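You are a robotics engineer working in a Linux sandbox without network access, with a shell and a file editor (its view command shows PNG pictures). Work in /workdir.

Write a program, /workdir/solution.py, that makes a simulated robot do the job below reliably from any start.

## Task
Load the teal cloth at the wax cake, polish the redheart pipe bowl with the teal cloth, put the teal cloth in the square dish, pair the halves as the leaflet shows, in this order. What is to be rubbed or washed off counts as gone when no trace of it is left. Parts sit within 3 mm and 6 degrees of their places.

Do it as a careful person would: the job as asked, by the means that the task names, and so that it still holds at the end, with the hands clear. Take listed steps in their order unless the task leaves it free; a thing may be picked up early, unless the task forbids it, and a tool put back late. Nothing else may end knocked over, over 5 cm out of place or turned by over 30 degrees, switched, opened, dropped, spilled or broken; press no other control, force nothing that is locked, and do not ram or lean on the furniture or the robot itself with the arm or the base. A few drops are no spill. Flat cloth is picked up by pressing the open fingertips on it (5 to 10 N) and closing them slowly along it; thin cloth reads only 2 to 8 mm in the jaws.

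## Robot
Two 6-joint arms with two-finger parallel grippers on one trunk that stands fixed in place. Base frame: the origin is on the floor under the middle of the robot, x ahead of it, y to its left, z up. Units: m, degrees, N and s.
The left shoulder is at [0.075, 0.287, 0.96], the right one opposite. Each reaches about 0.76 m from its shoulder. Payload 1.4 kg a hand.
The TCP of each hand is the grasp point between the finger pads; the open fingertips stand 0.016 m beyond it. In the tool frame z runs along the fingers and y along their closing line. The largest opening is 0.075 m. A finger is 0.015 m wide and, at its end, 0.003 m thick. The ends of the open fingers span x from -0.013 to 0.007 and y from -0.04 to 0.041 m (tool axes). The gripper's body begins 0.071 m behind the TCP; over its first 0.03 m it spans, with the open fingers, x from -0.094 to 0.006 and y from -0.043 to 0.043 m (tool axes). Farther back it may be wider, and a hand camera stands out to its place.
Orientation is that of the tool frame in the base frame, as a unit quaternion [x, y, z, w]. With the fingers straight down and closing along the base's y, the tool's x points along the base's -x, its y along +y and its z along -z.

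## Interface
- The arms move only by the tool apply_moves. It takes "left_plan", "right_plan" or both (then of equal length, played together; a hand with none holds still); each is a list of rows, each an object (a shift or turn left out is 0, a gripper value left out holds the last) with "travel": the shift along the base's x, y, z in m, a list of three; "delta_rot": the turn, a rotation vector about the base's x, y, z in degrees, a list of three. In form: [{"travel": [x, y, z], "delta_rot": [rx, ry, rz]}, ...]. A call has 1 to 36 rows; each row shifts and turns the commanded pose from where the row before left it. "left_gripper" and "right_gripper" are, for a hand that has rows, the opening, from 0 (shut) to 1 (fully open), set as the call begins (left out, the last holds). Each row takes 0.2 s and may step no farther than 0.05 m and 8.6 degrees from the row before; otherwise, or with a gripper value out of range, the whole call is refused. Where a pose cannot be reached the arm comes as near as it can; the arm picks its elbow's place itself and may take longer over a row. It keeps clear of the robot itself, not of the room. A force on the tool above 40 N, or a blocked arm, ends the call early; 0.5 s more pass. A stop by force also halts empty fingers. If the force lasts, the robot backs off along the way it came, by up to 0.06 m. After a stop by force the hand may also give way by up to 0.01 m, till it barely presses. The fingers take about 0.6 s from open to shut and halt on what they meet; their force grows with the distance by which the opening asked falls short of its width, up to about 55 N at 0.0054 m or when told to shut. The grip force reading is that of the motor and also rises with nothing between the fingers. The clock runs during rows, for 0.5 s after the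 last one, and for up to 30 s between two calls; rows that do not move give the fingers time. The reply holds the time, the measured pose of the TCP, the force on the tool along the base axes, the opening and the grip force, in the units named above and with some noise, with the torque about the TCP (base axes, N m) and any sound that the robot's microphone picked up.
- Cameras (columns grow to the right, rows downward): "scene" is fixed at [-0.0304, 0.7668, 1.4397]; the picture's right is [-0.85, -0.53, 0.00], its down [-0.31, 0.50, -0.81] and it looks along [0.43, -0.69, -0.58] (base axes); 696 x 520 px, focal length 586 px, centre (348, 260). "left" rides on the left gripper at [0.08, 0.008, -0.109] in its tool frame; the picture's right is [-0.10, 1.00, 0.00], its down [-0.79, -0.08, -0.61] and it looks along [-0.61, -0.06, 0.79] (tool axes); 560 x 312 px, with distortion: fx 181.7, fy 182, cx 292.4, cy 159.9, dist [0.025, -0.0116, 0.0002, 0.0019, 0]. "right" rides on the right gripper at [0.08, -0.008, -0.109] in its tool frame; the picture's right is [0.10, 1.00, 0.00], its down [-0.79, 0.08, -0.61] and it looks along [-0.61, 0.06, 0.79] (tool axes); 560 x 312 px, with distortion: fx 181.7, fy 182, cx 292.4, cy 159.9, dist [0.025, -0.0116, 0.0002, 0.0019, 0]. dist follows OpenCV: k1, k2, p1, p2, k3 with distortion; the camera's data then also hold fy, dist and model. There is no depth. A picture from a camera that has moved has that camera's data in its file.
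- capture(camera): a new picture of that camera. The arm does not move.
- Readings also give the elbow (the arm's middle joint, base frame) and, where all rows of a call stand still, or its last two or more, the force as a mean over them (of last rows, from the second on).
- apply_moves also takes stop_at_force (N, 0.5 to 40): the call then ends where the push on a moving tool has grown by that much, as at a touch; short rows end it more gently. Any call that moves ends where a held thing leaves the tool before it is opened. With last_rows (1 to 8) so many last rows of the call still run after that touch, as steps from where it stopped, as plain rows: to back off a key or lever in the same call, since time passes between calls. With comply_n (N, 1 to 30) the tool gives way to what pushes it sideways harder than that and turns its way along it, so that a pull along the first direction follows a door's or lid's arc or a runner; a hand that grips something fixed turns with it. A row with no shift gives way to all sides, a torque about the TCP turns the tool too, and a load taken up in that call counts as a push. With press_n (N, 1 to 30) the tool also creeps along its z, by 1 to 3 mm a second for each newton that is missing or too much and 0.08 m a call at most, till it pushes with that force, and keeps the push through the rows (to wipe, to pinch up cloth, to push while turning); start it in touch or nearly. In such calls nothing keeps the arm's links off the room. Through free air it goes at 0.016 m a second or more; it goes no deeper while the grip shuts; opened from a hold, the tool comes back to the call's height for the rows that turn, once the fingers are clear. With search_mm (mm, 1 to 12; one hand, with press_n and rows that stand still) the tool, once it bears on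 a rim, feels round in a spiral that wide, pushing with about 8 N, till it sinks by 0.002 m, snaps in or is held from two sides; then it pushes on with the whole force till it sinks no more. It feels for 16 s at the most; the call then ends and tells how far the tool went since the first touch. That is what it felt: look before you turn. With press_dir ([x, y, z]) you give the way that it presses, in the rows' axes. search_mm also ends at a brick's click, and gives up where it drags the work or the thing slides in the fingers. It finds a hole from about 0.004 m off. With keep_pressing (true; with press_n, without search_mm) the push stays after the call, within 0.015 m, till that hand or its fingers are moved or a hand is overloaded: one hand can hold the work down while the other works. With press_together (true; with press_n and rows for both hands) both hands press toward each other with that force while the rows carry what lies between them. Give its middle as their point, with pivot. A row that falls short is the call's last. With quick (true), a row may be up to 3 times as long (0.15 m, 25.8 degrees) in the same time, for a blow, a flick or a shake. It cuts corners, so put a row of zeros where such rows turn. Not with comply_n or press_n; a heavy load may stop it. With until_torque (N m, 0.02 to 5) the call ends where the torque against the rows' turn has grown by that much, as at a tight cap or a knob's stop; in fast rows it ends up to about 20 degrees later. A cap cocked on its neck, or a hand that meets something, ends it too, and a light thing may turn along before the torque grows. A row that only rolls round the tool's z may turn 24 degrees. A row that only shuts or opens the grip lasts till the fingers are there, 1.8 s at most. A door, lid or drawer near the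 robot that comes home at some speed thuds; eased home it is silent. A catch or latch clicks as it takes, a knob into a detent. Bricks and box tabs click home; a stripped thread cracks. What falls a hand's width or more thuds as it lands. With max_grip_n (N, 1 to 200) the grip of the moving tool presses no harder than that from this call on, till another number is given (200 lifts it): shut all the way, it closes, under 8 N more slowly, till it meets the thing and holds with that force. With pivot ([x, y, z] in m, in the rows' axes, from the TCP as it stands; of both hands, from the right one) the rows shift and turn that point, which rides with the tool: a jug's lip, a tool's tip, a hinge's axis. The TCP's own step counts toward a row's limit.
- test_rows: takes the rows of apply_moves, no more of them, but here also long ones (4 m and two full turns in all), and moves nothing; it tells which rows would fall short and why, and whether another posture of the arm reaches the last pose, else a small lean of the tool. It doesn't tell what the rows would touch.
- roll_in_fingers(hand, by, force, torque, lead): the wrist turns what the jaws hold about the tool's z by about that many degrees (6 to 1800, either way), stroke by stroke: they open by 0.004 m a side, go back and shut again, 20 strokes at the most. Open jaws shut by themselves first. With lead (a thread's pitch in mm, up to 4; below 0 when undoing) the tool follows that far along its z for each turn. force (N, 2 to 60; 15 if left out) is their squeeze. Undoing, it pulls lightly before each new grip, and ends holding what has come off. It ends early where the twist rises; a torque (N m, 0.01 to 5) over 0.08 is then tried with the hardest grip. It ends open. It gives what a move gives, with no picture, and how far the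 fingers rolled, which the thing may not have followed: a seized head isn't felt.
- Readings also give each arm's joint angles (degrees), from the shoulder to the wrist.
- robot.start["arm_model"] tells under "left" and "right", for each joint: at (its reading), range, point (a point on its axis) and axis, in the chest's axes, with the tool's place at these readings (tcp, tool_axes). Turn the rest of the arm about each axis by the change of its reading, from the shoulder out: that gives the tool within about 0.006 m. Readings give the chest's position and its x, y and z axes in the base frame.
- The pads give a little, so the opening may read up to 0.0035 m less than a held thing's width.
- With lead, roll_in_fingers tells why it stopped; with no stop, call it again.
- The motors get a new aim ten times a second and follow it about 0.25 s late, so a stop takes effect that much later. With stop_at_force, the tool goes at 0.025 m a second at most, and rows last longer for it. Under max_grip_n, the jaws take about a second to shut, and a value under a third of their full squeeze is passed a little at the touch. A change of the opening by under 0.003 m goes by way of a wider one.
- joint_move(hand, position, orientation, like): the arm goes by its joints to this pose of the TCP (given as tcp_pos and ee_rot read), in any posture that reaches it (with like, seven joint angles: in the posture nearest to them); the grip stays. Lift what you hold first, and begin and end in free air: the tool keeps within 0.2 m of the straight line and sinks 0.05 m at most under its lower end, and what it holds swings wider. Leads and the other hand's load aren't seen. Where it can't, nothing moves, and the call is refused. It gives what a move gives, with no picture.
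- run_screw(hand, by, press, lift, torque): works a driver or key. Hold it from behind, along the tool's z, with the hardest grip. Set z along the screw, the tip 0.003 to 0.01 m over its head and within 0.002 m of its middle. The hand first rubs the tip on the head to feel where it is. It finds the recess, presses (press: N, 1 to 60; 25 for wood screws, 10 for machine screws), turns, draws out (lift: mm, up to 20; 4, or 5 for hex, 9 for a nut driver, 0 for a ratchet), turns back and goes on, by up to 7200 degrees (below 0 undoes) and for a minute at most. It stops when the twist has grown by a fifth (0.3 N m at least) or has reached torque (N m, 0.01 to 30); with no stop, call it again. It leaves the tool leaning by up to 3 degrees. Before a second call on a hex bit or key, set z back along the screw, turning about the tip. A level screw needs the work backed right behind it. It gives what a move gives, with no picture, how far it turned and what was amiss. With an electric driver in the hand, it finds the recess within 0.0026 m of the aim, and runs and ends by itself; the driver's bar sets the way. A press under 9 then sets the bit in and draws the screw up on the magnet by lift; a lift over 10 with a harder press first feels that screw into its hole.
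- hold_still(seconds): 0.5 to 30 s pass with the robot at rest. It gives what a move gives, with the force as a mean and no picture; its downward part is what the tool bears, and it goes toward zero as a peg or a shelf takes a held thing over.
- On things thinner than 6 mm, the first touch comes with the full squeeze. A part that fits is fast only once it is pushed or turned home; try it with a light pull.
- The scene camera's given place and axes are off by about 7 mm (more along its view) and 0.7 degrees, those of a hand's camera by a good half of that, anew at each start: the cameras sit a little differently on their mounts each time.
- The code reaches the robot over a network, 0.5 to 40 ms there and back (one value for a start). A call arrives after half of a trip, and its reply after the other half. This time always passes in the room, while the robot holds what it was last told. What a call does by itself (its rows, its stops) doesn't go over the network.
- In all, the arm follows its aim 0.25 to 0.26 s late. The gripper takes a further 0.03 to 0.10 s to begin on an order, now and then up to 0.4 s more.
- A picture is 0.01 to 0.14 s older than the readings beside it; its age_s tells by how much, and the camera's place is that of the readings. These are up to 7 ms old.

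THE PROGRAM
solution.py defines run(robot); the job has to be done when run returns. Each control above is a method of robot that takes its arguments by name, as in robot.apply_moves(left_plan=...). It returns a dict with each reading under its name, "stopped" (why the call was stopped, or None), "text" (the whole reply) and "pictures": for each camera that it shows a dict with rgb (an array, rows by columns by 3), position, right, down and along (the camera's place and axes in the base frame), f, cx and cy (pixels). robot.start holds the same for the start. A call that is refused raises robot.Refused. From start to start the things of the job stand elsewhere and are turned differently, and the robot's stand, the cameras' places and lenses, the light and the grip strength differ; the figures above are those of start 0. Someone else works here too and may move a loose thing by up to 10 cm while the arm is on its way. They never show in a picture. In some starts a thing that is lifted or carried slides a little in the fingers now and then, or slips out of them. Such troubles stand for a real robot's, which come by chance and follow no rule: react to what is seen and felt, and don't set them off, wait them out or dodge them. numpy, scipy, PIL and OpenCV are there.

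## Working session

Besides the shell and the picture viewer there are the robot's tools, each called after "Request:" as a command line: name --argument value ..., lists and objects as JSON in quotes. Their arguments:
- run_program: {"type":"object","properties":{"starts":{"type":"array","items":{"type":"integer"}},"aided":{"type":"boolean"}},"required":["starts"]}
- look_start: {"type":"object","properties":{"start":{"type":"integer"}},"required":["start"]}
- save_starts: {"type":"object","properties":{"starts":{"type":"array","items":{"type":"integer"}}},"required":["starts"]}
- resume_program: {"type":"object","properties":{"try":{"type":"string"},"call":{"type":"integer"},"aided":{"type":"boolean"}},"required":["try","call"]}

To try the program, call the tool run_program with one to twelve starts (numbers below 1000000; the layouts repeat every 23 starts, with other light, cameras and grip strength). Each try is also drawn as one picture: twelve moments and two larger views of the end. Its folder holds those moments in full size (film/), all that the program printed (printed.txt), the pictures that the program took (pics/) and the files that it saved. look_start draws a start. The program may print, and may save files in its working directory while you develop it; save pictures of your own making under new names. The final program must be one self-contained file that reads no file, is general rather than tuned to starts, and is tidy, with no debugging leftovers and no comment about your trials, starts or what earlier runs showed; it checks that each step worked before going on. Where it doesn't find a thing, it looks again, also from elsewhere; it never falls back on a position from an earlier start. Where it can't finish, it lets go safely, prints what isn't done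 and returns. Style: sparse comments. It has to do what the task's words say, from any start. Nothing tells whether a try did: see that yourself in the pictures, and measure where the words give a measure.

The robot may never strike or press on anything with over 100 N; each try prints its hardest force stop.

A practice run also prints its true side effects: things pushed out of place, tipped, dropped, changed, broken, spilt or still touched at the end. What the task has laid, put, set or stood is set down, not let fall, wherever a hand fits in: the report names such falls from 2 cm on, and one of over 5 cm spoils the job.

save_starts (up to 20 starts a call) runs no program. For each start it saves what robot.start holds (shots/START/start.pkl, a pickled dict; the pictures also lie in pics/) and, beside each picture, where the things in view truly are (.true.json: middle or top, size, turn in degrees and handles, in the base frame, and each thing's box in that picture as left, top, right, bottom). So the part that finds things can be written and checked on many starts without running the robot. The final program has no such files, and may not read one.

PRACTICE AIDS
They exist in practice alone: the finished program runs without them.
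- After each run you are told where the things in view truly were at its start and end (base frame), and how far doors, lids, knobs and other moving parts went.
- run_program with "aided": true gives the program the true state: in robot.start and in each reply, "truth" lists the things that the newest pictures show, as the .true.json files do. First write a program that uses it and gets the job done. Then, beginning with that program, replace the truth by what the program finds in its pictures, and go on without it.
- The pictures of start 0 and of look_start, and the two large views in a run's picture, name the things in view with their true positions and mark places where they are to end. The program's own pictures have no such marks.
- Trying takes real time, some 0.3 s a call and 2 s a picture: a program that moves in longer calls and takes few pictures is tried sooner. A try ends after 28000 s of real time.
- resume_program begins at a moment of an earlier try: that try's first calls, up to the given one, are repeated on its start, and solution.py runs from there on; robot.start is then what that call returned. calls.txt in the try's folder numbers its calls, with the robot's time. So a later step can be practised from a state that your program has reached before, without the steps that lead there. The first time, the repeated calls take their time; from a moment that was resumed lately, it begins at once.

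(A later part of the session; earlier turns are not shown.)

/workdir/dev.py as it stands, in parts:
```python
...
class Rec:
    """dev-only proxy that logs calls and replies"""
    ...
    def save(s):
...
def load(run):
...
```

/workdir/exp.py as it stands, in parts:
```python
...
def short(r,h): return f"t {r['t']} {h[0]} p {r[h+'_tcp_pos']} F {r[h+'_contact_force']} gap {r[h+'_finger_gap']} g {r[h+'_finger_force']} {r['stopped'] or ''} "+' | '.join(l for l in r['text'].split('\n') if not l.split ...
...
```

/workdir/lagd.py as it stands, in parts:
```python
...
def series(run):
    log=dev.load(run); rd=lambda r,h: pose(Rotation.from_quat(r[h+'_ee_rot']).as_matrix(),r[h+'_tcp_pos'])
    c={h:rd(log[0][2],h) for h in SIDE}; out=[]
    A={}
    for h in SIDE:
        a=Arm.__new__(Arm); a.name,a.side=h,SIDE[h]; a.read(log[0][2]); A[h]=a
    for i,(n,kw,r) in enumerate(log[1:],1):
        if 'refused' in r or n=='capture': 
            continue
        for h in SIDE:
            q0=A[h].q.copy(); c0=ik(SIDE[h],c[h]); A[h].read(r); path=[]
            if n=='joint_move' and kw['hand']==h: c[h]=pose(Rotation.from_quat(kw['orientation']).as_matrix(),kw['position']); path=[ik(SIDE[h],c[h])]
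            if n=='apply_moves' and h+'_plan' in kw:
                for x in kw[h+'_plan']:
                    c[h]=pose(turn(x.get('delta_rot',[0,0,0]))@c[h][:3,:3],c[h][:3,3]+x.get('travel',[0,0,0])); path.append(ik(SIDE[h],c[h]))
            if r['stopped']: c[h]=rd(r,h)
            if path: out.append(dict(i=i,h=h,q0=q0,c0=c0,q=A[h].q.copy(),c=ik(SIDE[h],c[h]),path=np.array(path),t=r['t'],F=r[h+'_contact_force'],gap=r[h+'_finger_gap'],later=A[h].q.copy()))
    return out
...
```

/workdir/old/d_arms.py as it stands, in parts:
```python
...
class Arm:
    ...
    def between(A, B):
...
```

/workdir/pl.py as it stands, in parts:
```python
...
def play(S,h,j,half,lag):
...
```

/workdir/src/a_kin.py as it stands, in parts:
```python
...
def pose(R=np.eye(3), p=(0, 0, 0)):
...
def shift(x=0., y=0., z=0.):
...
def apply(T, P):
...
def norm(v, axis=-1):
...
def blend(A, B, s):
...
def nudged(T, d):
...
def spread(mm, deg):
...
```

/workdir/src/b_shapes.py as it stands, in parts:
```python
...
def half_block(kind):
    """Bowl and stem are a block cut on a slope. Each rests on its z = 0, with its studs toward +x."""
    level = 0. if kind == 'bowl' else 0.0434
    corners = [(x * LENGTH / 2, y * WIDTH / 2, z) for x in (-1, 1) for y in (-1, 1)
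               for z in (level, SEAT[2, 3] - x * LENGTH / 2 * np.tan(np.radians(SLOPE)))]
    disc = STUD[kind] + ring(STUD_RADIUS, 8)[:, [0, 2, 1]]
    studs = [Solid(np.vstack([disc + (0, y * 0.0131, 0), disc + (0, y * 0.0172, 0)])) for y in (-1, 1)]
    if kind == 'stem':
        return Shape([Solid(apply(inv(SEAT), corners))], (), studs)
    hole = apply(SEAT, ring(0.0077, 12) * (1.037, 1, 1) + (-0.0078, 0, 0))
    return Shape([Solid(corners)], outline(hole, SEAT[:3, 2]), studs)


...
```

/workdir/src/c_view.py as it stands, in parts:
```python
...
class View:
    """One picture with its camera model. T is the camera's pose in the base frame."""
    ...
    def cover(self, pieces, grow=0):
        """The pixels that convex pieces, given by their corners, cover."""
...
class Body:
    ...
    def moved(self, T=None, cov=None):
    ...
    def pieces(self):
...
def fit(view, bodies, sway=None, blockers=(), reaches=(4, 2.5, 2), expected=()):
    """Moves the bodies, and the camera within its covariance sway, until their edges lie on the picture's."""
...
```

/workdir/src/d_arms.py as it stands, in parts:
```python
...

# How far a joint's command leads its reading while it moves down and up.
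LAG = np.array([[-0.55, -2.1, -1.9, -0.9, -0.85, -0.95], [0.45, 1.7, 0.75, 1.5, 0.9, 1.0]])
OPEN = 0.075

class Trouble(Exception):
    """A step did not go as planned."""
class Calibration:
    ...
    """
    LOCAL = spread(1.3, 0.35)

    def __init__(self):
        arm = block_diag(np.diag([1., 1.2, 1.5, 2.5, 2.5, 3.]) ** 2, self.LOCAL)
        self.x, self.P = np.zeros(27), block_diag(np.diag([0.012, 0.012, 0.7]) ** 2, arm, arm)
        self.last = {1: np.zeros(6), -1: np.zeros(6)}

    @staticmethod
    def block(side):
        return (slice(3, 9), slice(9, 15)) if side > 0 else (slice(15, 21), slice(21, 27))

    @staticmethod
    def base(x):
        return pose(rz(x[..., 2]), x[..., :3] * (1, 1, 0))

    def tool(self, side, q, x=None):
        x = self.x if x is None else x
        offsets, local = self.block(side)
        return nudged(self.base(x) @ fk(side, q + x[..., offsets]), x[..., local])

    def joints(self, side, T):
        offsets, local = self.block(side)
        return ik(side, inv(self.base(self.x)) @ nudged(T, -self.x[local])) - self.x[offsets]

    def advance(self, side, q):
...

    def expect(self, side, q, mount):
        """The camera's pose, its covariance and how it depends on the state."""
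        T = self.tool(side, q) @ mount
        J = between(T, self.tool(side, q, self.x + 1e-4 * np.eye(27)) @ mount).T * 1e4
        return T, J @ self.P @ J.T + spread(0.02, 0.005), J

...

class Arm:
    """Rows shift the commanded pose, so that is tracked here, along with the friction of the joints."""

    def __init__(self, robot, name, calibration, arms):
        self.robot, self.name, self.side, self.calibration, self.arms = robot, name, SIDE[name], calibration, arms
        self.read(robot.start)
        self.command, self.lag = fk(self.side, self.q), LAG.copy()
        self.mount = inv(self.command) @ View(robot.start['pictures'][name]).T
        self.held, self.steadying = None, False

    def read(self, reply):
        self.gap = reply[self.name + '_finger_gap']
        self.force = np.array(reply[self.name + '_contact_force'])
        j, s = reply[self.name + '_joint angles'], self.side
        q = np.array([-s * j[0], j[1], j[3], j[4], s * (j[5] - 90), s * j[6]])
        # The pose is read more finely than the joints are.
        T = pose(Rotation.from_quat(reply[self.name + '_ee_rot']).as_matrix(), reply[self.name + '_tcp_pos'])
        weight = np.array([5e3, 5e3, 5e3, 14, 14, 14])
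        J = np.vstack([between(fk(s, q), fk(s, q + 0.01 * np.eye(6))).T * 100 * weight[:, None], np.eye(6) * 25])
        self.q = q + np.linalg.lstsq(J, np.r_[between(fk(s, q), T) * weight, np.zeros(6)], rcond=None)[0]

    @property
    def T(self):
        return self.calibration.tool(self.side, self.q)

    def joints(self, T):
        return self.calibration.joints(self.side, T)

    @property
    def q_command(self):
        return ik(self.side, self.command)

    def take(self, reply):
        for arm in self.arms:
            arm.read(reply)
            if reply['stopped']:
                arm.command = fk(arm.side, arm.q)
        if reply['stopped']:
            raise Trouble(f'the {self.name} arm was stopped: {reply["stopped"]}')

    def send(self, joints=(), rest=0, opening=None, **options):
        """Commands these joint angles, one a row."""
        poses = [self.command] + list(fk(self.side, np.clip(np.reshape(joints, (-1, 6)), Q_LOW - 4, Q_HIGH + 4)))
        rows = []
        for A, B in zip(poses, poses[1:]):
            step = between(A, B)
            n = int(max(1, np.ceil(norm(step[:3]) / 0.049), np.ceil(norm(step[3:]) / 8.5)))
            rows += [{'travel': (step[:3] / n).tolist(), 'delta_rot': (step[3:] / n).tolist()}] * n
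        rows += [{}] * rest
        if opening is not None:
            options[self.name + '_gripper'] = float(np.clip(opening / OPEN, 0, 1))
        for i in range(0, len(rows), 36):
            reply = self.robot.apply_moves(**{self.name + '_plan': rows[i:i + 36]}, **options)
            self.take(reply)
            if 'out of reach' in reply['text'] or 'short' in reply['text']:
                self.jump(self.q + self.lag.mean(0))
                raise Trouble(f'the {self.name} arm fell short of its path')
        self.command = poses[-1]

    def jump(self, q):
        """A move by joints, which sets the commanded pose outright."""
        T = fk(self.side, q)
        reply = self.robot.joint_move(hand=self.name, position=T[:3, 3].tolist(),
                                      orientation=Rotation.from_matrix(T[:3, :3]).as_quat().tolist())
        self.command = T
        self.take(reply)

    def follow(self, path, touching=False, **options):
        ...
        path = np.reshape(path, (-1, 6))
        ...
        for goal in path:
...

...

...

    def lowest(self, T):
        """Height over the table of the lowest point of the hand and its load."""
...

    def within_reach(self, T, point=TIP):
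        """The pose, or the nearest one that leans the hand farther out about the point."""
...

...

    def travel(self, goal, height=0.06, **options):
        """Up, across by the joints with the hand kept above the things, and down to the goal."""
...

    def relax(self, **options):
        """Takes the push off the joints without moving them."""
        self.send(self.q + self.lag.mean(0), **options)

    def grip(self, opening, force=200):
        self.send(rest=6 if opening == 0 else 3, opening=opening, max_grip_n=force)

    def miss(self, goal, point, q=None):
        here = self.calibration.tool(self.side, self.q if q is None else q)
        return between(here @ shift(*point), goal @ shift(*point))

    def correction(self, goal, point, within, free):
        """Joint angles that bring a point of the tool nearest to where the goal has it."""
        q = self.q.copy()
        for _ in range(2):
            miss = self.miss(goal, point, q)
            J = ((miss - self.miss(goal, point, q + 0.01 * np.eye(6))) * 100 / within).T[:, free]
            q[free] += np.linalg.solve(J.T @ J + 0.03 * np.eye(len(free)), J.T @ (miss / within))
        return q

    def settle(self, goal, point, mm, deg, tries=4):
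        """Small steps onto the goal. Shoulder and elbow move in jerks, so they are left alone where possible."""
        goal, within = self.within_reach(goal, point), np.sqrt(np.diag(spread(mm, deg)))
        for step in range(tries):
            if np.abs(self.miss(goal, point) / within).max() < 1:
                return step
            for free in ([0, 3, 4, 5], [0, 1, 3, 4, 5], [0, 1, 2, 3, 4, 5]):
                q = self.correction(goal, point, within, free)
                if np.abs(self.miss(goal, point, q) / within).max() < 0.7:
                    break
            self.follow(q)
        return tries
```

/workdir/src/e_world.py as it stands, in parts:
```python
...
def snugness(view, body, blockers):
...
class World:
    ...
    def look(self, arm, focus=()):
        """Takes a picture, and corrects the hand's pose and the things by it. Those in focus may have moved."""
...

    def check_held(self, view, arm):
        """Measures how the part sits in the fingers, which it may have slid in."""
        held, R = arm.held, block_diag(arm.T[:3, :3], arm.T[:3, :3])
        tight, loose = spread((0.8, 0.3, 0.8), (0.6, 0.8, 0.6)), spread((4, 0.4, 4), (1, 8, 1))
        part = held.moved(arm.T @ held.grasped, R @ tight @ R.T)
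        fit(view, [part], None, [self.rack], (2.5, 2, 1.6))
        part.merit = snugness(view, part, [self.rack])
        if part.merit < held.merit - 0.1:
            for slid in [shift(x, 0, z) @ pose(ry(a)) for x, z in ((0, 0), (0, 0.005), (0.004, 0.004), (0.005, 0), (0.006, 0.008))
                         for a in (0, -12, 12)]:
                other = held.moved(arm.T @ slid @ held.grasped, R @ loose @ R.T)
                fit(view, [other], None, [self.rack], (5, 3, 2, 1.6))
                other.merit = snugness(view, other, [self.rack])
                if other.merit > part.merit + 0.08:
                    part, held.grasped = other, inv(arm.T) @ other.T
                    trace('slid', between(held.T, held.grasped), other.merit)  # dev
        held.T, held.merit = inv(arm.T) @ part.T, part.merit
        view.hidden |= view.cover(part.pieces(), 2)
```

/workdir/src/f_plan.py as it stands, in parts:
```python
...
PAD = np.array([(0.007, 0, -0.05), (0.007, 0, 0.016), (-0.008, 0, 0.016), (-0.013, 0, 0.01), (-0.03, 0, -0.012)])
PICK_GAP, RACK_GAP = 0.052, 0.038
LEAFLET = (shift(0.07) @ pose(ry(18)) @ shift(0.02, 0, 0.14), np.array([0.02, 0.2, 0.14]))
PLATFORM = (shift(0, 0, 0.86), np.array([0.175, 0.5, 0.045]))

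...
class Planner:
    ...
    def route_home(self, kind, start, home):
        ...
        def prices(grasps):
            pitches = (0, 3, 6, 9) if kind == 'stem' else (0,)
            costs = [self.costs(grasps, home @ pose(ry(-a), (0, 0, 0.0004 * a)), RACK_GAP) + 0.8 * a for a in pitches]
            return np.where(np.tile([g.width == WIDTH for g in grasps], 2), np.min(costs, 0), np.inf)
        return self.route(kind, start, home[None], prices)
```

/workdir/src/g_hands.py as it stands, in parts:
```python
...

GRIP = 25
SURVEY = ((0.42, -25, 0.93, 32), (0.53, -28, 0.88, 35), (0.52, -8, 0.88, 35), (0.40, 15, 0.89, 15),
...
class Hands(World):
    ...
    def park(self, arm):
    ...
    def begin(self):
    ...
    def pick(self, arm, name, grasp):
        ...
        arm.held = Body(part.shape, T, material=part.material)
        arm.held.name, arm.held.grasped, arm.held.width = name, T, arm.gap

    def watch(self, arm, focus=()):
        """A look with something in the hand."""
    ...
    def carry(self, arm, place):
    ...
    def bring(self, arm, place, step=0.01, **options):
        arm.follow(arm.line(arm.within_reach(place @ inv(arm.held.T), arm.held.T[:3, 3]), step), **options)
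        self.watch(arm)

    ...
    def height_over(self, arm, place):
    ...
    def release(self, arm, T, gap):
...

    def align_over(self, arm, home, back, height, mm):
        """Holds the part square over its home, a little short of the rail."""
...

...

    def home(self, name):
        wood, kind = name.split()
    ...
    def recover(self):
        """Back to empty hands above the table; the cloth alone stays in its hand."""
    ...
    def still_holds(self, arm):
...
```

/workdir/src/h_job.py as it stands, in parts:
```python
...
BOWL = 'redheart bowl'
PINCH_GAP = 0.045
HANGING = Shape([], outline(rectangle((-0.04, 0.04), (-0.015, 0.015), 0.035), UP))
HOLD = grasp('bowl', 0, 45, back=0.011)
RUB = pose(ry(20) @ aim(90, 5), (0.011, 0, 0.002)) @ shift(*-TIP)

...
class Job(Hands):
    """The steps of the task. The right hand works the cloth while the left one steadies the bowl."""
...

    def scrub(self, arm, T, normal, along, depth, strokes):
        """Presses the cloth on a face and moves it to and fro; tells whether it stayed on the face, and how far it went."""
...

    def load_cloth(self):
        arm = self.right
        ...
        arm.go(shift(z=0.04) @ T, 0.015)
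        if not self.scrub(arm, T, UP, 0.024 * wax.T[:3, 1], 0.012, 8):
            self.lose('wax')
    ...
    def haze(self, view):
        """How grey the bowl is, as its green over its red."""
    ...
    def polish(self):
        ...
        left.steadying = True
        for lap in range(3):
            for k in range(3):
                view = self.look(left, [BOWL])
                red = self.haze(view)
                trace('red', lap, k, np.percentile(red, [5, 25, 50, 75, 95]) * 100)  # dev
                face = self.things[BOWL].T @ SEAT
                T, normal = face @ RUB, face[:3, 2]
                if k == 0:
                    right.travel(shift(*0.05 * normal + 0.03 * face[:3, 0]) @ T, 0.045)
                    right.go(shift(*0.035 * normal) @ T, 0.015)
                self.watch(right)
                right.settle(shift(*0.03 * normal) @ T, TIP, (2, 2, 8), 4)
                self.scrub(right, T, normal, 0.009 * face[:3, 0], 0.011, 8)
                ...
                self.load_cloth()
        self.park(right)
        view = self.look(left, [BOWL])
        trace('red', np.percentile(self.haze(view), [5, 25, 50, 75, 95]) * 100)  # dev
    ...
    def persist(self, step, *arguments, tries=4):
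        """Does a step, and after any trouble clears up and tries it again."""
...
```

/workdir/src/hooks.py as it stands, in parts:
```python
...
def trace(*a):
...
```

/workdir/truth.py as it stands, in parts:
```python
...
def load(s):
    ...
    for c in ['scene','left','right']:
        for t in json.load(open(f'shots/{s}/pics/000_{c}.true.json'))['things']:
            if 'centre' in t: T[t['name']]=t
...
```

```bash
cd /workdir && cp -r src old/src015 && python3 - <<'E'
s=open('src/d_arms.py').read()
s=s.replace('''# How far a joint's command leads its reading while it moves down and up.
LAG = np.array([[-0.55, -2.1, -1.9, -0.9, -0.85, -0.95], [0.45, 1.7, 0.75, 1.5, 0.9, 1.0]])
''','''# Degrees by which a joint's command leads its link on the way down and up, and half the play between motor and link.
LAG = np.array([[-0.68, -1.2, -1.35, -1.4, -1.05, -1.1], [0.63, 1., 1.1, 1.15, 1.05, 1.1]])
PLAY = np.array([0.21, 0.06, 0.05, 0.04, 0.12, 0.12])
STIFFNESS = np.radians([80., 80., 80., 10., 10., 10.])
''')
s=s.replace('''        return nudged(self.base(x) @ fk(side, q + x[..., offsets]), x[..., local])
''','''        return nudged(self.base(x) @ fk(side, q + self.sag(q) + x[..., offsets]), x[..., local])
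''').replace('''        return ik(side, inv(self.base(self.x)) @ nudged(T, -self.x[local])) - self.x[offsets]
''','''        q = ik(side, inv(self.base(self.x)) @ nudged(T, -self.x[local])) - self.x[offsets]
        return q - self.sag(q)
''').replace('''    def tool(self, side, q, x=None):''','''    @staticmethod
    def sag(q):
        return np.sin(np.radians(q)) * (0, 0.5, 0, 0, 0, 0)

    def tool(self, side, q, x=None):''')
s=s.replace('''    def expect(self, side, q, mount):''','''    def shake(self, side):
        """After a touch the links may lie anywhere in their play."""
        local = self.block(side)[1]
        self.P[local, local] += self.LOCAL

    def expect(self, side, q, mount):''')
a=s.index('class Arm:')
s=s[:a]+'''class Arm:
    """Rows shift the commanded pose, so that is tracked here, along with the friction and play of the joints."""

    def __init__(self, robot, name, calibration, arms):
        self.robot, self.name, self.side, self.calibration, self.arms = robot, name, SIDE[name], calibration, arms
        self.q = None
        self.read(robot.start)
        self.command, self.learnt = fk(self.side, self.q), np.zeros((2, 6))
        self.mount = inv(self.command) @ View(robot.start['pictures'][name]).T
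        self.held, self.steadying = None, False

    def read(self, reply):
        self.gap = reply[self.name + '_finger_gap']
        self.force = np.array(reply[self.name + '_contact_force'])
        j, s = reply[self.name + '_joint angles'], self.side
        q = np.array([-s * j[0], j[1], j[3], j[4], s * (j[5] - 90), s * j[6]])
        # The pose is read more finely than the joints are.
        T = pose(Rotation.from_quat(reply[self.name + '_ee_rot']).as_matrix(), reply[self.name + '_tcp_pos'])
        weight = np.array([5e3, 5e3, 5e3, 14, 14, 14])
        J = np.vstack([between(fk(s, q), fk(s, q + 0.01 * np.eye(6))).T * 100 * weight[:, None], np.eye(6) * 25])
        motor = q + np.linalg.lstsq(J, np.r_[between(fk(s, q), T) * weight, np.zeros(6)], rcond=None)[0]
        self.q = motor if self.q is None else np.clip(self.q, motor - PLAY, motor + PLAY)

    @property
    def T(self):
        return self.calibration.tool(self.side, self.q)

    def joints(self, T):
        return self.calibration.joints(self.side, T)

    def lag(self, q):
        """The shoulder's friction grows with its load."""
        return LAG + self.learnt + np.outer((-1.3, 1.2), np.eye(6)[1]) * np.sin(np.radians(q[1]))

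    def last_turn(self, commands):
        """Where each link last turns round on its way through these commands."""
        link, turned, way = self.q, self.q, np.zeros(6)
        for command in commands:
            step = np.clip(link, *(command - self.lag(link)[::-1])) - link
            turned = np.where(step * way < 0, link, turned)
            link, way = link + step, np.where(step != 0, step, way)
        return turned

    def call(self, control, **arguments):
        try:
            reply = getattr(self.robot, control)(**arguments)
        except self.robot.Refused as refusal:
            raise Trouble(f'a move of the {self.name} arm was refused: {refusal}')
        for arm in self.arms:
            arm.read(reply)
            if reply['stopped']:
                arm.command = fk(arm.side, arm.q)
        if reply['stopped']:
            raise Trouble(f'the {self.name} arm was stopped: {reply["stopped"]}')
        return reply

    def send(self, joints=(), rest=0, opening=None, **options):
        """Commands these joint angles, one a row."""
        joints = np.clip(np.reshape(joints, (-1, 6)), Q_LOW - 4, Q_HIGH + 4)
        poses, rows = [self.command] + list(fk(self.side, joints)), []
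        for A, B in zip(poses, poses[1:]):
            step = between(A, B)
            n = int(max(1, np.ceil(norm(step[:3]) / 0.049), np.ceil(norm(step[3:]) / 8.5)))
            rows += [{'travel': (step[:3] / n).tolist(), 'delta_rot': (step[3:] / n).tolist()}] * n
        rows += [{}] * rest
        if opening is not None:
            options[self.name + '_gripper'] = float(np.clip(opening / OPEN, 0, 1))
        turned = self.last_turn(joints)
        for i in range(0, len(rows), 36):
            self.q = turned
            reply = self.call('apply_moves', **{self.name + '_plan': rows[i:i + 36]}, **options)
            if 'out of reach' in reply['text'] or 'short' in reply['text']:
                self.jump(self.q)
                raise Trouble(f'the {self.name} arm fell short of its path')
        self.command = poses[-1]

    def jump(self, q):
        """A move by joints, which sets the commanded pose outright."""
        T = fk(self.side, q)
        self.call('joint_move', hand=self.name, position=T[:3, 3].tolist(), orientation=Rotation.from_matrix(T[:3, :3]).as_quat().tolist())
        self.command = T

    def follow(self, path, touching=False, **options):
        """Leads each joint by its friction, so that the links follow the path."""
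        path = np.reshape(path, (-1, 6))
        if not np.isfinite(path).all():
            raise Trouble(f'the {self.name} arm cannot reach that far')
        q, turned, command = self.q, self.q, ik(self.side, self.command)
        way, commands = np.zeros(6, int), []
        for goal in path:
            moves = np.abs(goal - q) > 0.05
            turned = np.where(moves & (np.sign(goal - q) != way), q, turned)
            way = np.where(moves, np.sign(goal - q), way).astype(int)
            lag = self.lag(goal)[(way > 0) * 1, range(6)]
            if not commands and len(path) > 1:
                commands.append(np.where(moves, q + lag - 0.25 * way, command))
            command, q = np.where(moves, goal + lag, command), np.where(moves, goal, q)
            commands.append(command)
        self.send(commands, **options)
        if touching:
            self.calibration.shake(self.side)
        for j in np.flatnonzero((np.abs(q - turned) > 0.8) & (not touching)):
            self.learnt[int(way[j] > 0), j] += 0.2 * np.clip(q[j] - self.q[j], -1, 1)
        self.learnt = np.clip(self.learnt, -0.9, 0.9)

    def line(self, goal, step, start=None):
        """Joint angles along a straight line, easing off at the end."""
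        start = self.T if start is None else start
        way = between(start, goal)
        n = int(max(1, np.ceil(norm(way[:3]) / step), np.ceil(norm(way[3:]) / 7)))
        s = np.arange(1, n + 1) / n
        if norm(way[:3]) > 0.006 * n:
            s = np.r_[s[:-1], 1 - 0.4 / n, 1 - 0.12 / n, 1]
        return self.joints(blend(start, goal, s))

    def go(self, goal, step=0.03, **options):
        self.follow(self.line(self.within_reach(goal), step), rest=1, **options)

'''+s[s.index('    def lowest(self, T):'):s.index('    def relax(self')]+'''    def relax(self, **options):
        """Takes the push off the joints without moving them."""
        self.send(self.q + self.lag(self.q).mean(0), **options)

    def grip(self, opening, force=200):
        self.send(rest=6 if opening == 0 else 3, opening=opening, max_grip_n=force)

    def lean(self, q, force, point):
        """The joint angles to aim at so that a point of the tool pushes with a force."""
        P = apply(fk(self.side, q + 0.01 * np.eye(7, 6, -1)), [point])[:, 0]
        return q + (P[1:] - P[0]) @ force / np.radians(0.01) / STIFFNESS

    def miss(self, goal, point, q=None):
        here = self.calibration.tool(self.side, self.q if q is None else q)
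        return between(here @ shift(*point), goal @ shift(*point))

    def correction(self, goal, point, within, free):
        """Joint angles that bring a point of the tool nearest to where the goal has it."""
        q = self.q.copy()
        for _ in range(2):
            miss = self.miss(goal, point, q)
            J = ((miss - self.miss(goal, point, q + 0.01 * np.eye(6))) * 100 / within).T[:, free]
            q[free] += np.linalg.solve(J.T @ J + 0.03 * np.eye(len(free)), J.T @ (miss / within))
        return q

    def settle(self, goal, point, mm, deg, tries=4):
        """Small steps onto the goal, which tells how many it took. Joints that move in big jerks are the last resort."""
        goal, within = self.within_reach(goal, point), np.sqrt(np.diag(spread(mm, deg)))
        for step in range(tries):
            if np.abs(self.miss(goal, point) / within).max() < 1:
                return step
            for free in ([4, 5], [1, 4, 5], [0, 4, 5], [0, 1, 4, 5], [0, 1, 3, 4, 5], [0, 1, 2, 3, 4, 5]):
                q = self.correction(goal, point, within, free)
                if np.abs(self.miss(goal, point, q) / within).max() < 0.8:
                    break
            self.follow(q, rest=1)
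        return tries
'''
open('src/d_arms.py','w').write(s)

s=open('src/e_world.py').read()
a=s.index('    def check_held(')
s=s[:a]+'''    def check_held(self, view, arm):
        """Keeps the part's pose in the fingers unless the picture clearly shows that it has slid."""
        held, R = arm.held, block_diag(arm.T[:3, :3], arm.T[:3, :3])

        def refit(T, mm, deg, reaches):
            part = held.moved(T, R @ spread((mm, 0.3, mm), (0.5, deg, 0.5)) @ R.T)
            fit(view, [part], None, [self.rack], reaches)
            part.merit = snugness(view, part, [self.rack])
            return part

        part = refit(arm.T @ held.T, 0.15, 0.2, (2, 1.6))
        if part.merit < max(held.merit - 0.06, 0.6):
            slid = [refit(shift(*d * view.T[:3, 1]) @ part.T, 1.5, 1, (3, 2, 1.6)) for d in (0, -0.003, 0.003, -0.006, 0.006, -0.01, 0.01)]
            other = max(slid, key=lambda b: b.merit - 8 * norm(b.middle - part.middle))
            if other.merit > part.merit + 0.08 and norm(other.middle - part.middle) > 0.0012:
                part = max(other, refit(other.T, 2.5, 5, (3, 2, 1.6)), key=lambda b: b.merit)
                trace('slid', between(held.T, inv(arm.T) @ part.T), held.merit, part.merit)  # dev
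                held.T = inv(arm.T) @ part.T
        held.merit = part.merit
        view.hidden |= view.cover(part.pieces(), 2)
'''
open('src/e_world.py','w').write(s)

s=open('src/g_hands.py').read()
s=s.replace("GRIP = 25","GRIP = 40")
s=s.replace("arm.held.name, arm.held.grasped, arm.held.width = name, T, arm.gap","arm.held.name, arm.held.grasped, arm.held.width, arm.held.merit = name, T, arm.gap, part.merit")
s=s.replace("arm.follow(arm.line(arm.within_reach(place @ inv(arm.held.T), arm.held.T[:3, 3]), step), **options)","arm.follow(arm.line(arm.within_reach(place @ inv(arm.held.T), arm.held.T[:3, 3]), step), rest=1, **options)")
a=s.index('    def align_over('); b=s.index('    def home(self')
s=s[:a]+'''    def line_up(self, arm, place, mm):
        """Holds the part at a place in the air, above all true across the rack."""
        for _ in range(4):
            trace('over', self.off(arm, place), arm.held.merit)  # dev
            if arm.settle(place @ inv(arm.held.T), arm.held.T[:3, 3], mm, (2, 2, 0.9), 2) == 0:
                return
            self.watch(arm)

    def lowered(self, arm, depth, place):
        """Joint angles that lower the part by the shoulder alone, while the wrist keeps it in line with a place."""
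        T = place.copy()
        T[2, 3] = (arm.T @ arm.held.T)[2, 3] - depth
        return arm.correction(T @ inv(arm.held.T), arm.held.T[:3, 3], np.sqrt(np.diag(spread((30, 0.3, 0.3), (3, 30, 0.7)))), [1, 4, 5])

    def holding(self, arm, place):
        return arm.joints(arm.within_reach(place @ inv(arm.held.T), arm.held.T[:3, 3]))

    def seat_bowl(self, arm, home):
        """The bowl's low end dips into the pocket, slides along it to the rail, and then the high end drops in."""
        def at(x, z, dip):
            return home @ pose(ry(dip), (x, 0, z))

        self.carry(arm, at(-0.012, 0.035, DIP))
        for attempt in range(5):
            self.bring(arm, at(-0.006, 0.013, DIP), 0.007)
            self.line_up(arm, at(-0.006, 0.0115, DIP), (2.5, 0.55, 2.2))
            down = [self.lowered(arm, self.off(arm, home)[2] - z, at(0, 0, DIP)) for z in (0., -0.004)]
            path = np.vstack([np.linspace(arm.q, down[0], 6)[1:], np.linspace(*down, 8) + WIGGLE])
            arm.follow(path, touching=True, rest=1)
            self.watch(arm)
            trace('dipped', self.off(arm, home), arm.force)  # dev
            if self.off(arm, home)[2] > 0.0056:
                continue
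            ahead = [self.holding(arm, at(*step)) for step in ((0.005, 0., DIP - 2), (0.003, -0.003, 0), (0., -0.006, 0))]
            path = np.vstack([np.linspace(arm.q, ahead[0], 6)[1:], np.linspace(*ahead[:2], 3)[1:], np.linspace(*ahead[1:], 8) + WIGGLE / 2])
            arm.follow(path, touching=True, rest=1)
            self.watch(arm)
            trace('sunk', self.off(arm, home), arm.force)  # dev
            if self.off(arm, home @ shift(-LENGTH / 2))[2] - LENGTH / 2 * np.radians(-self.off(arm, home)[4]) < 0.0025:
                break
        self.release(arm, home, RACK_GAP)

    def seat_stem(self, arm, home):
        """The stem comes down on the bowl's slope and slides on it to the rail."""
        level = self.rack.T[:3, :3]
        self.carry(arm, shift(*level @ (-0.008, 0, 0.025)) @ home)
        for attempt in range(4):
            self.bring(arm, shift(*level @ (-0.002, 0, 0.008)) @ home, 0.007)
            self.line_up(arm, shift(*level @ (-0.002, 0, 0.0055)) @ home, (2.2, 0.55, 2.2))
            down = self.lowered(arm, self.height_over(arm, home) + 0.003, arm.T @ arm.held.T)
            arm.follow(np.linspace(arm.q, down, 5)[1:], touching=True, rest=1)
            self.watch(arm)
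            trace('down', self.off(arm, home), self.height_over(arm, home) * 1e3, arm.force)  # dev
            arm.follow(np.linspace(arm.q, self.holding(arm, home @ shift(0.0035, 0, -0.001)), 5)[1:], touching=True, rest=1)
            self.watch(arm)
            off = self.off(arm, home)
            trace('slid', off, self.height_over(arm, home) * 1e3, arm.force)  # dev
            if abs(off[1]) < 0.0015 and abs(off[5]) < 3 and self.height_over(arm, home) < 0.003:
                break
        self.release(arm, home, RACK_GAP)

'''+s[b:]
s=s.replace("GRIP = 40\n","GRIP, DIP = 40, 6\nWIGGLE = np.outer([0.6, 0.9, -1.2, -1.6, 1.6, 2., -1., 0.], np.eye(6)[4])\n")
s=s.replace("if self.off(arm, home @ shift(-LENGTH / 2))[2] - LENGTH / 2 * np.radians(-self.off(arm, home)[4]) < 0.0025:","if apply(inv(home) @ arm.T @ arm.held.T, (-LENGTH / 2, 0, 0))[2] < 0.0025:")
open('src/g_hands.py','w').write(s)

s=open('src/f_plan.py').read()
s=s.replace("PLATFORM = (shift(0, 0, 0.86), np.array([0.175, 0.5, 0.045]))","PLATFORM = (shift(0, 0, 0.84), np.array([0.19, 0.5, 0.1]))")
s=s.replace('''            pitches = (0, 3, 6, 9) if kind == 'stem' else (0,)
            costs = [self.costs(grasps, home @ pose(ry(-a), (0, 0, 0.0004 * a)), RACK_GAP) + 0.8 * a for a in pitches]
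''','''            if kind == 'stem':
                costs = [self.costs(grasps, home @ pose(ry(-a), (0, 0, 0.0004 * a)), RACK_GAP) + 0.8 * a for a in (0, 3, 6, 9)]
            else:
                costs = [np.maximum(*[self.costs(grasps, home @ T, RACK_GAP) for T in (np.eye(4), pose(ry(DIP), (-0.004, 0, 0.006)))])]
''').replace("PICK_GAP, RACK_GAP = 0.052, 0.038","PICK_GAP, RACK_GAP, DIP = 0.052, 0.038, 6")
open('src/f_plan.py','w').write(s)
s=open('src/g_hands.py').read().replace("GRIP, DIP = 40, 6","GRIP = 40"); open('src/g_hands.py','w').write(s)

s=open('src/h_job.py').read()
a=s.index('    def scrub('); b=s.index('    def load_cloth')
s=s[:a]+'''    def scrub(self, arm, face, T, reach, rounds):
        """Presses the cloth on a face and moves it to and fro along the face's x; gives the distance that it slid.

        The arm is soft, so it also leans into each stroke, by as much as the last strokes fell short.
        """
        along, across, normal = face[:3, :3].T
        arm.go(shift(*0.012 * normal) @ T, 0.01)
        arm.settle(shift(*0.012 * normal) @ T, TIP, 3, 4, 2)
        drive, aside, way, at, distance = {1: 1.5, -1: 1.5}, 0., 1, 0., 0.
        path = [arm.lean(arm.joints(shift(*z * normal) @ T), -push * normal, TIP) for z, push in ((0.007, 0), (0.003, 0), (0, 1), (0, 2.5), (0, PRESS))]
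        for lap in range(rounds):
            for _ in range(1 if lap < 4 else 3):
                for s, share in ((-0.6, 0.7), (0., 1), (0.6, 1), (1, 1), (1, 1)):
                    q = arm.joints(shift(*way * s * reach * along) @ T)
                    path.append(arm.lean(q, way * share * drive[way] * along + aside * across - PRESS * normal, TIP))
                way = -way
            arm.follow(path, touching=True)
            x, y, z = -arm.miss(T, TIP)[:3] @ face[:3, :3]
            trace('scrub', np.array([x, y, z]) * 1e3, drive[-way], aside, arm.force, arm.gap * 1e3)  # dev
            if z < -0.007 or not self.still_holds(arm):
                break
            drive[-way] = np.clip(drive[-way] + 130 * (reach + way * x), 0, 2 * PRESS)
            aside = np.clip(aside - 70 * y, -2, 2)
            distance, at, path = distance + abs(x - at) * (1 if lap < 4 else 3), x, []
        arm.go(shift(*0.04 * normal) @ T, 0.012)
        return distance

'''+s[b:]
s=s.replace("if not self.scrub(arm, T, UP, 0.024 * wax.T[:3, 1], 0.012, 8):","if self.scrub(arm, wax.T @ pose(rz(90)), T, 0.02, 6) < 0.1:")
s=s.replace("PINCH_GAP = 0.045","PINCH_GAP, PRESS = 0.045, 4")
a=s.index("        for lap in range(3):\n            for k in range(3):"); b=s.index("        self.park(right)\n")
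s=s[:a]+'''        for lap in range(3):
            view = self.look(left, [BOWL])
            trace('red', lap, np.percentile(self.haze(view), [5, 25, 50, 75, 95]) * 100)  # dev
            face = self.things[BOWL].T @ SEAT
            T, normal = face @ RUB, face[:3, 2]
            if lap == 0:
                right.travel(shift(*0.05 * normal + 0.03 * face[:3, 0]) @ T, 0.045)
                right.go(shift(*0.035 * normal) @ T, 0.015)
                self.watch(right)
            distance = self.scrub(right, face, T, 0.01, 7)
            trace('rubbed', distance * 1e3)  # dev
'''+s[b:]
s=s.replace("(0.011, 0, 0.002))","(0.006, 0, 0.003))")
open('src/h_job.py','w').write(s)
s=open('src/hooks.py').read()
s+='''def which(robot):
    """dev: the layout number, from the true place of the wax"""
    import truth
    w=[t for t in robot.start['truth'] if t['name']=='wax cake' or 'bowl' in t['name'] and 'centre' in t]
    return min(range(23),key=lambda s:sum(np.abs(np.array(truth.load(s)[0].get(t['name'],t)['centre'])-t['centre']).sum() for t in w))
'''
open('src/hooks.py','w').write(s)
s=open('truth.py').read().replace("f'shots/","f'/workdir/shots/"); open('truth.py','w').write(s)
E
sed -i 's/a.name,a.side=h,SIDE\[h\]; a.read/a.name,a.side,a.q=h,SIDE[h],None; a.read/; s/A\[h\].read(r); path/A[h].q=None; A[h].read(r); path/' lagd.py
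cat > solution.py <<'E'
import sys; sys.path[:0]=['/workdir','/workdir/src']
import dev, hooks
from h_job import *
def run(robot):
    r=dev.Rec(robot); w=Job(r); s=hooks.which(robot)
    try:
        w.begin()
        if s==0:
            for step in (w.bench_bowl,w.take_cloth,w.load_cloth,w.polish,w.put_cloth): w.persist(step,tries=1)
        else:
            for n in ('redheart bowl','boxwood bowl','holly bowl','redheart stem','boxwood stem','holly stem'):
                try: w.persist(w.pair,n,tries=2)
                except Trouble: w.recover()
        for a in w.arms: w.park(a)
    except Trouble as e: print(e)
    finally: r.save()
E
python3 - <<'E'
import sys; sys.path[:0]=['/workdir','/workdir/src']
from h_job import *
import truth, hooks, dev
log=dev.load('015'); print(hooks.which(type('R',(),{'start':log[0][2]})))
for s in range(23):
    T,_=truth.load(s); print(s,T['teal cloth']['centre'][:2],end='; ')
E
python3 surv.py 2 12
```

```text
0
0 [0.455, 0.002]; 1 [0.505, -0.048]; 2 [0.505, -0.098]; 3 [0.455, 0.002]; 4 [0.455, -0.048]; 5 [0.455, -0.098]; 6 [0.505, -0.148]; 7 [0.455, 0.002]; 8 [0.455, -0.098]; 9 [0.455, -0.098]; 10 [0.455, -0.098]; 11 [0.505, -0.098]; 12 [0.505, 0.052]; 13 [0.455, -0.048]; 14 [0.455, -0.148]; 15 [0.455, -0.098]; 16 [0.455, -0.098]; 17 [0.455, -0.048]; 18 [0.455, -0.048]; 19 [0.455, 0.002]; 20 [0.505, -0.148]; 21 [0.505, -0.048]; 22 [0.455, -0.048]; 2  MR87R82R86R85R86R88R88R85 MR88R88R90R83R85R85R88R78 23s boxB 2/-0/0.89 purB 3/-1/0.93 holB 4/0/0.73 eboB 4/0/0.96 redB 4/-0/0.90 boxS 2/-1/0.94 purS 2/0/0.93 holS 1/-0/0.91 eboS 3/-1/0.90 redS 3/-1/0.91 waxW 5/-0/0.90 disD 4/-0/0.93 cloth 3 4 1.00
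12  MR84R78R79R86R83R89R85R86 MR81R79s88R79s79R76R84R71 20s boxB 1/0/0.84 purB 2/0/0.89 holB 2/0/0.94 eboB 1/-0/0.93 redB 2/-1/0.91 boxS 1/-1/0.82 purS 1/1/0.68 holS 0/-0/0.85 eboS 2/-1/0.89 redS 1/1/0.90 waxW 2/-0/0.86 disD 3/0/0.78 cloth 1 4 0.91
```

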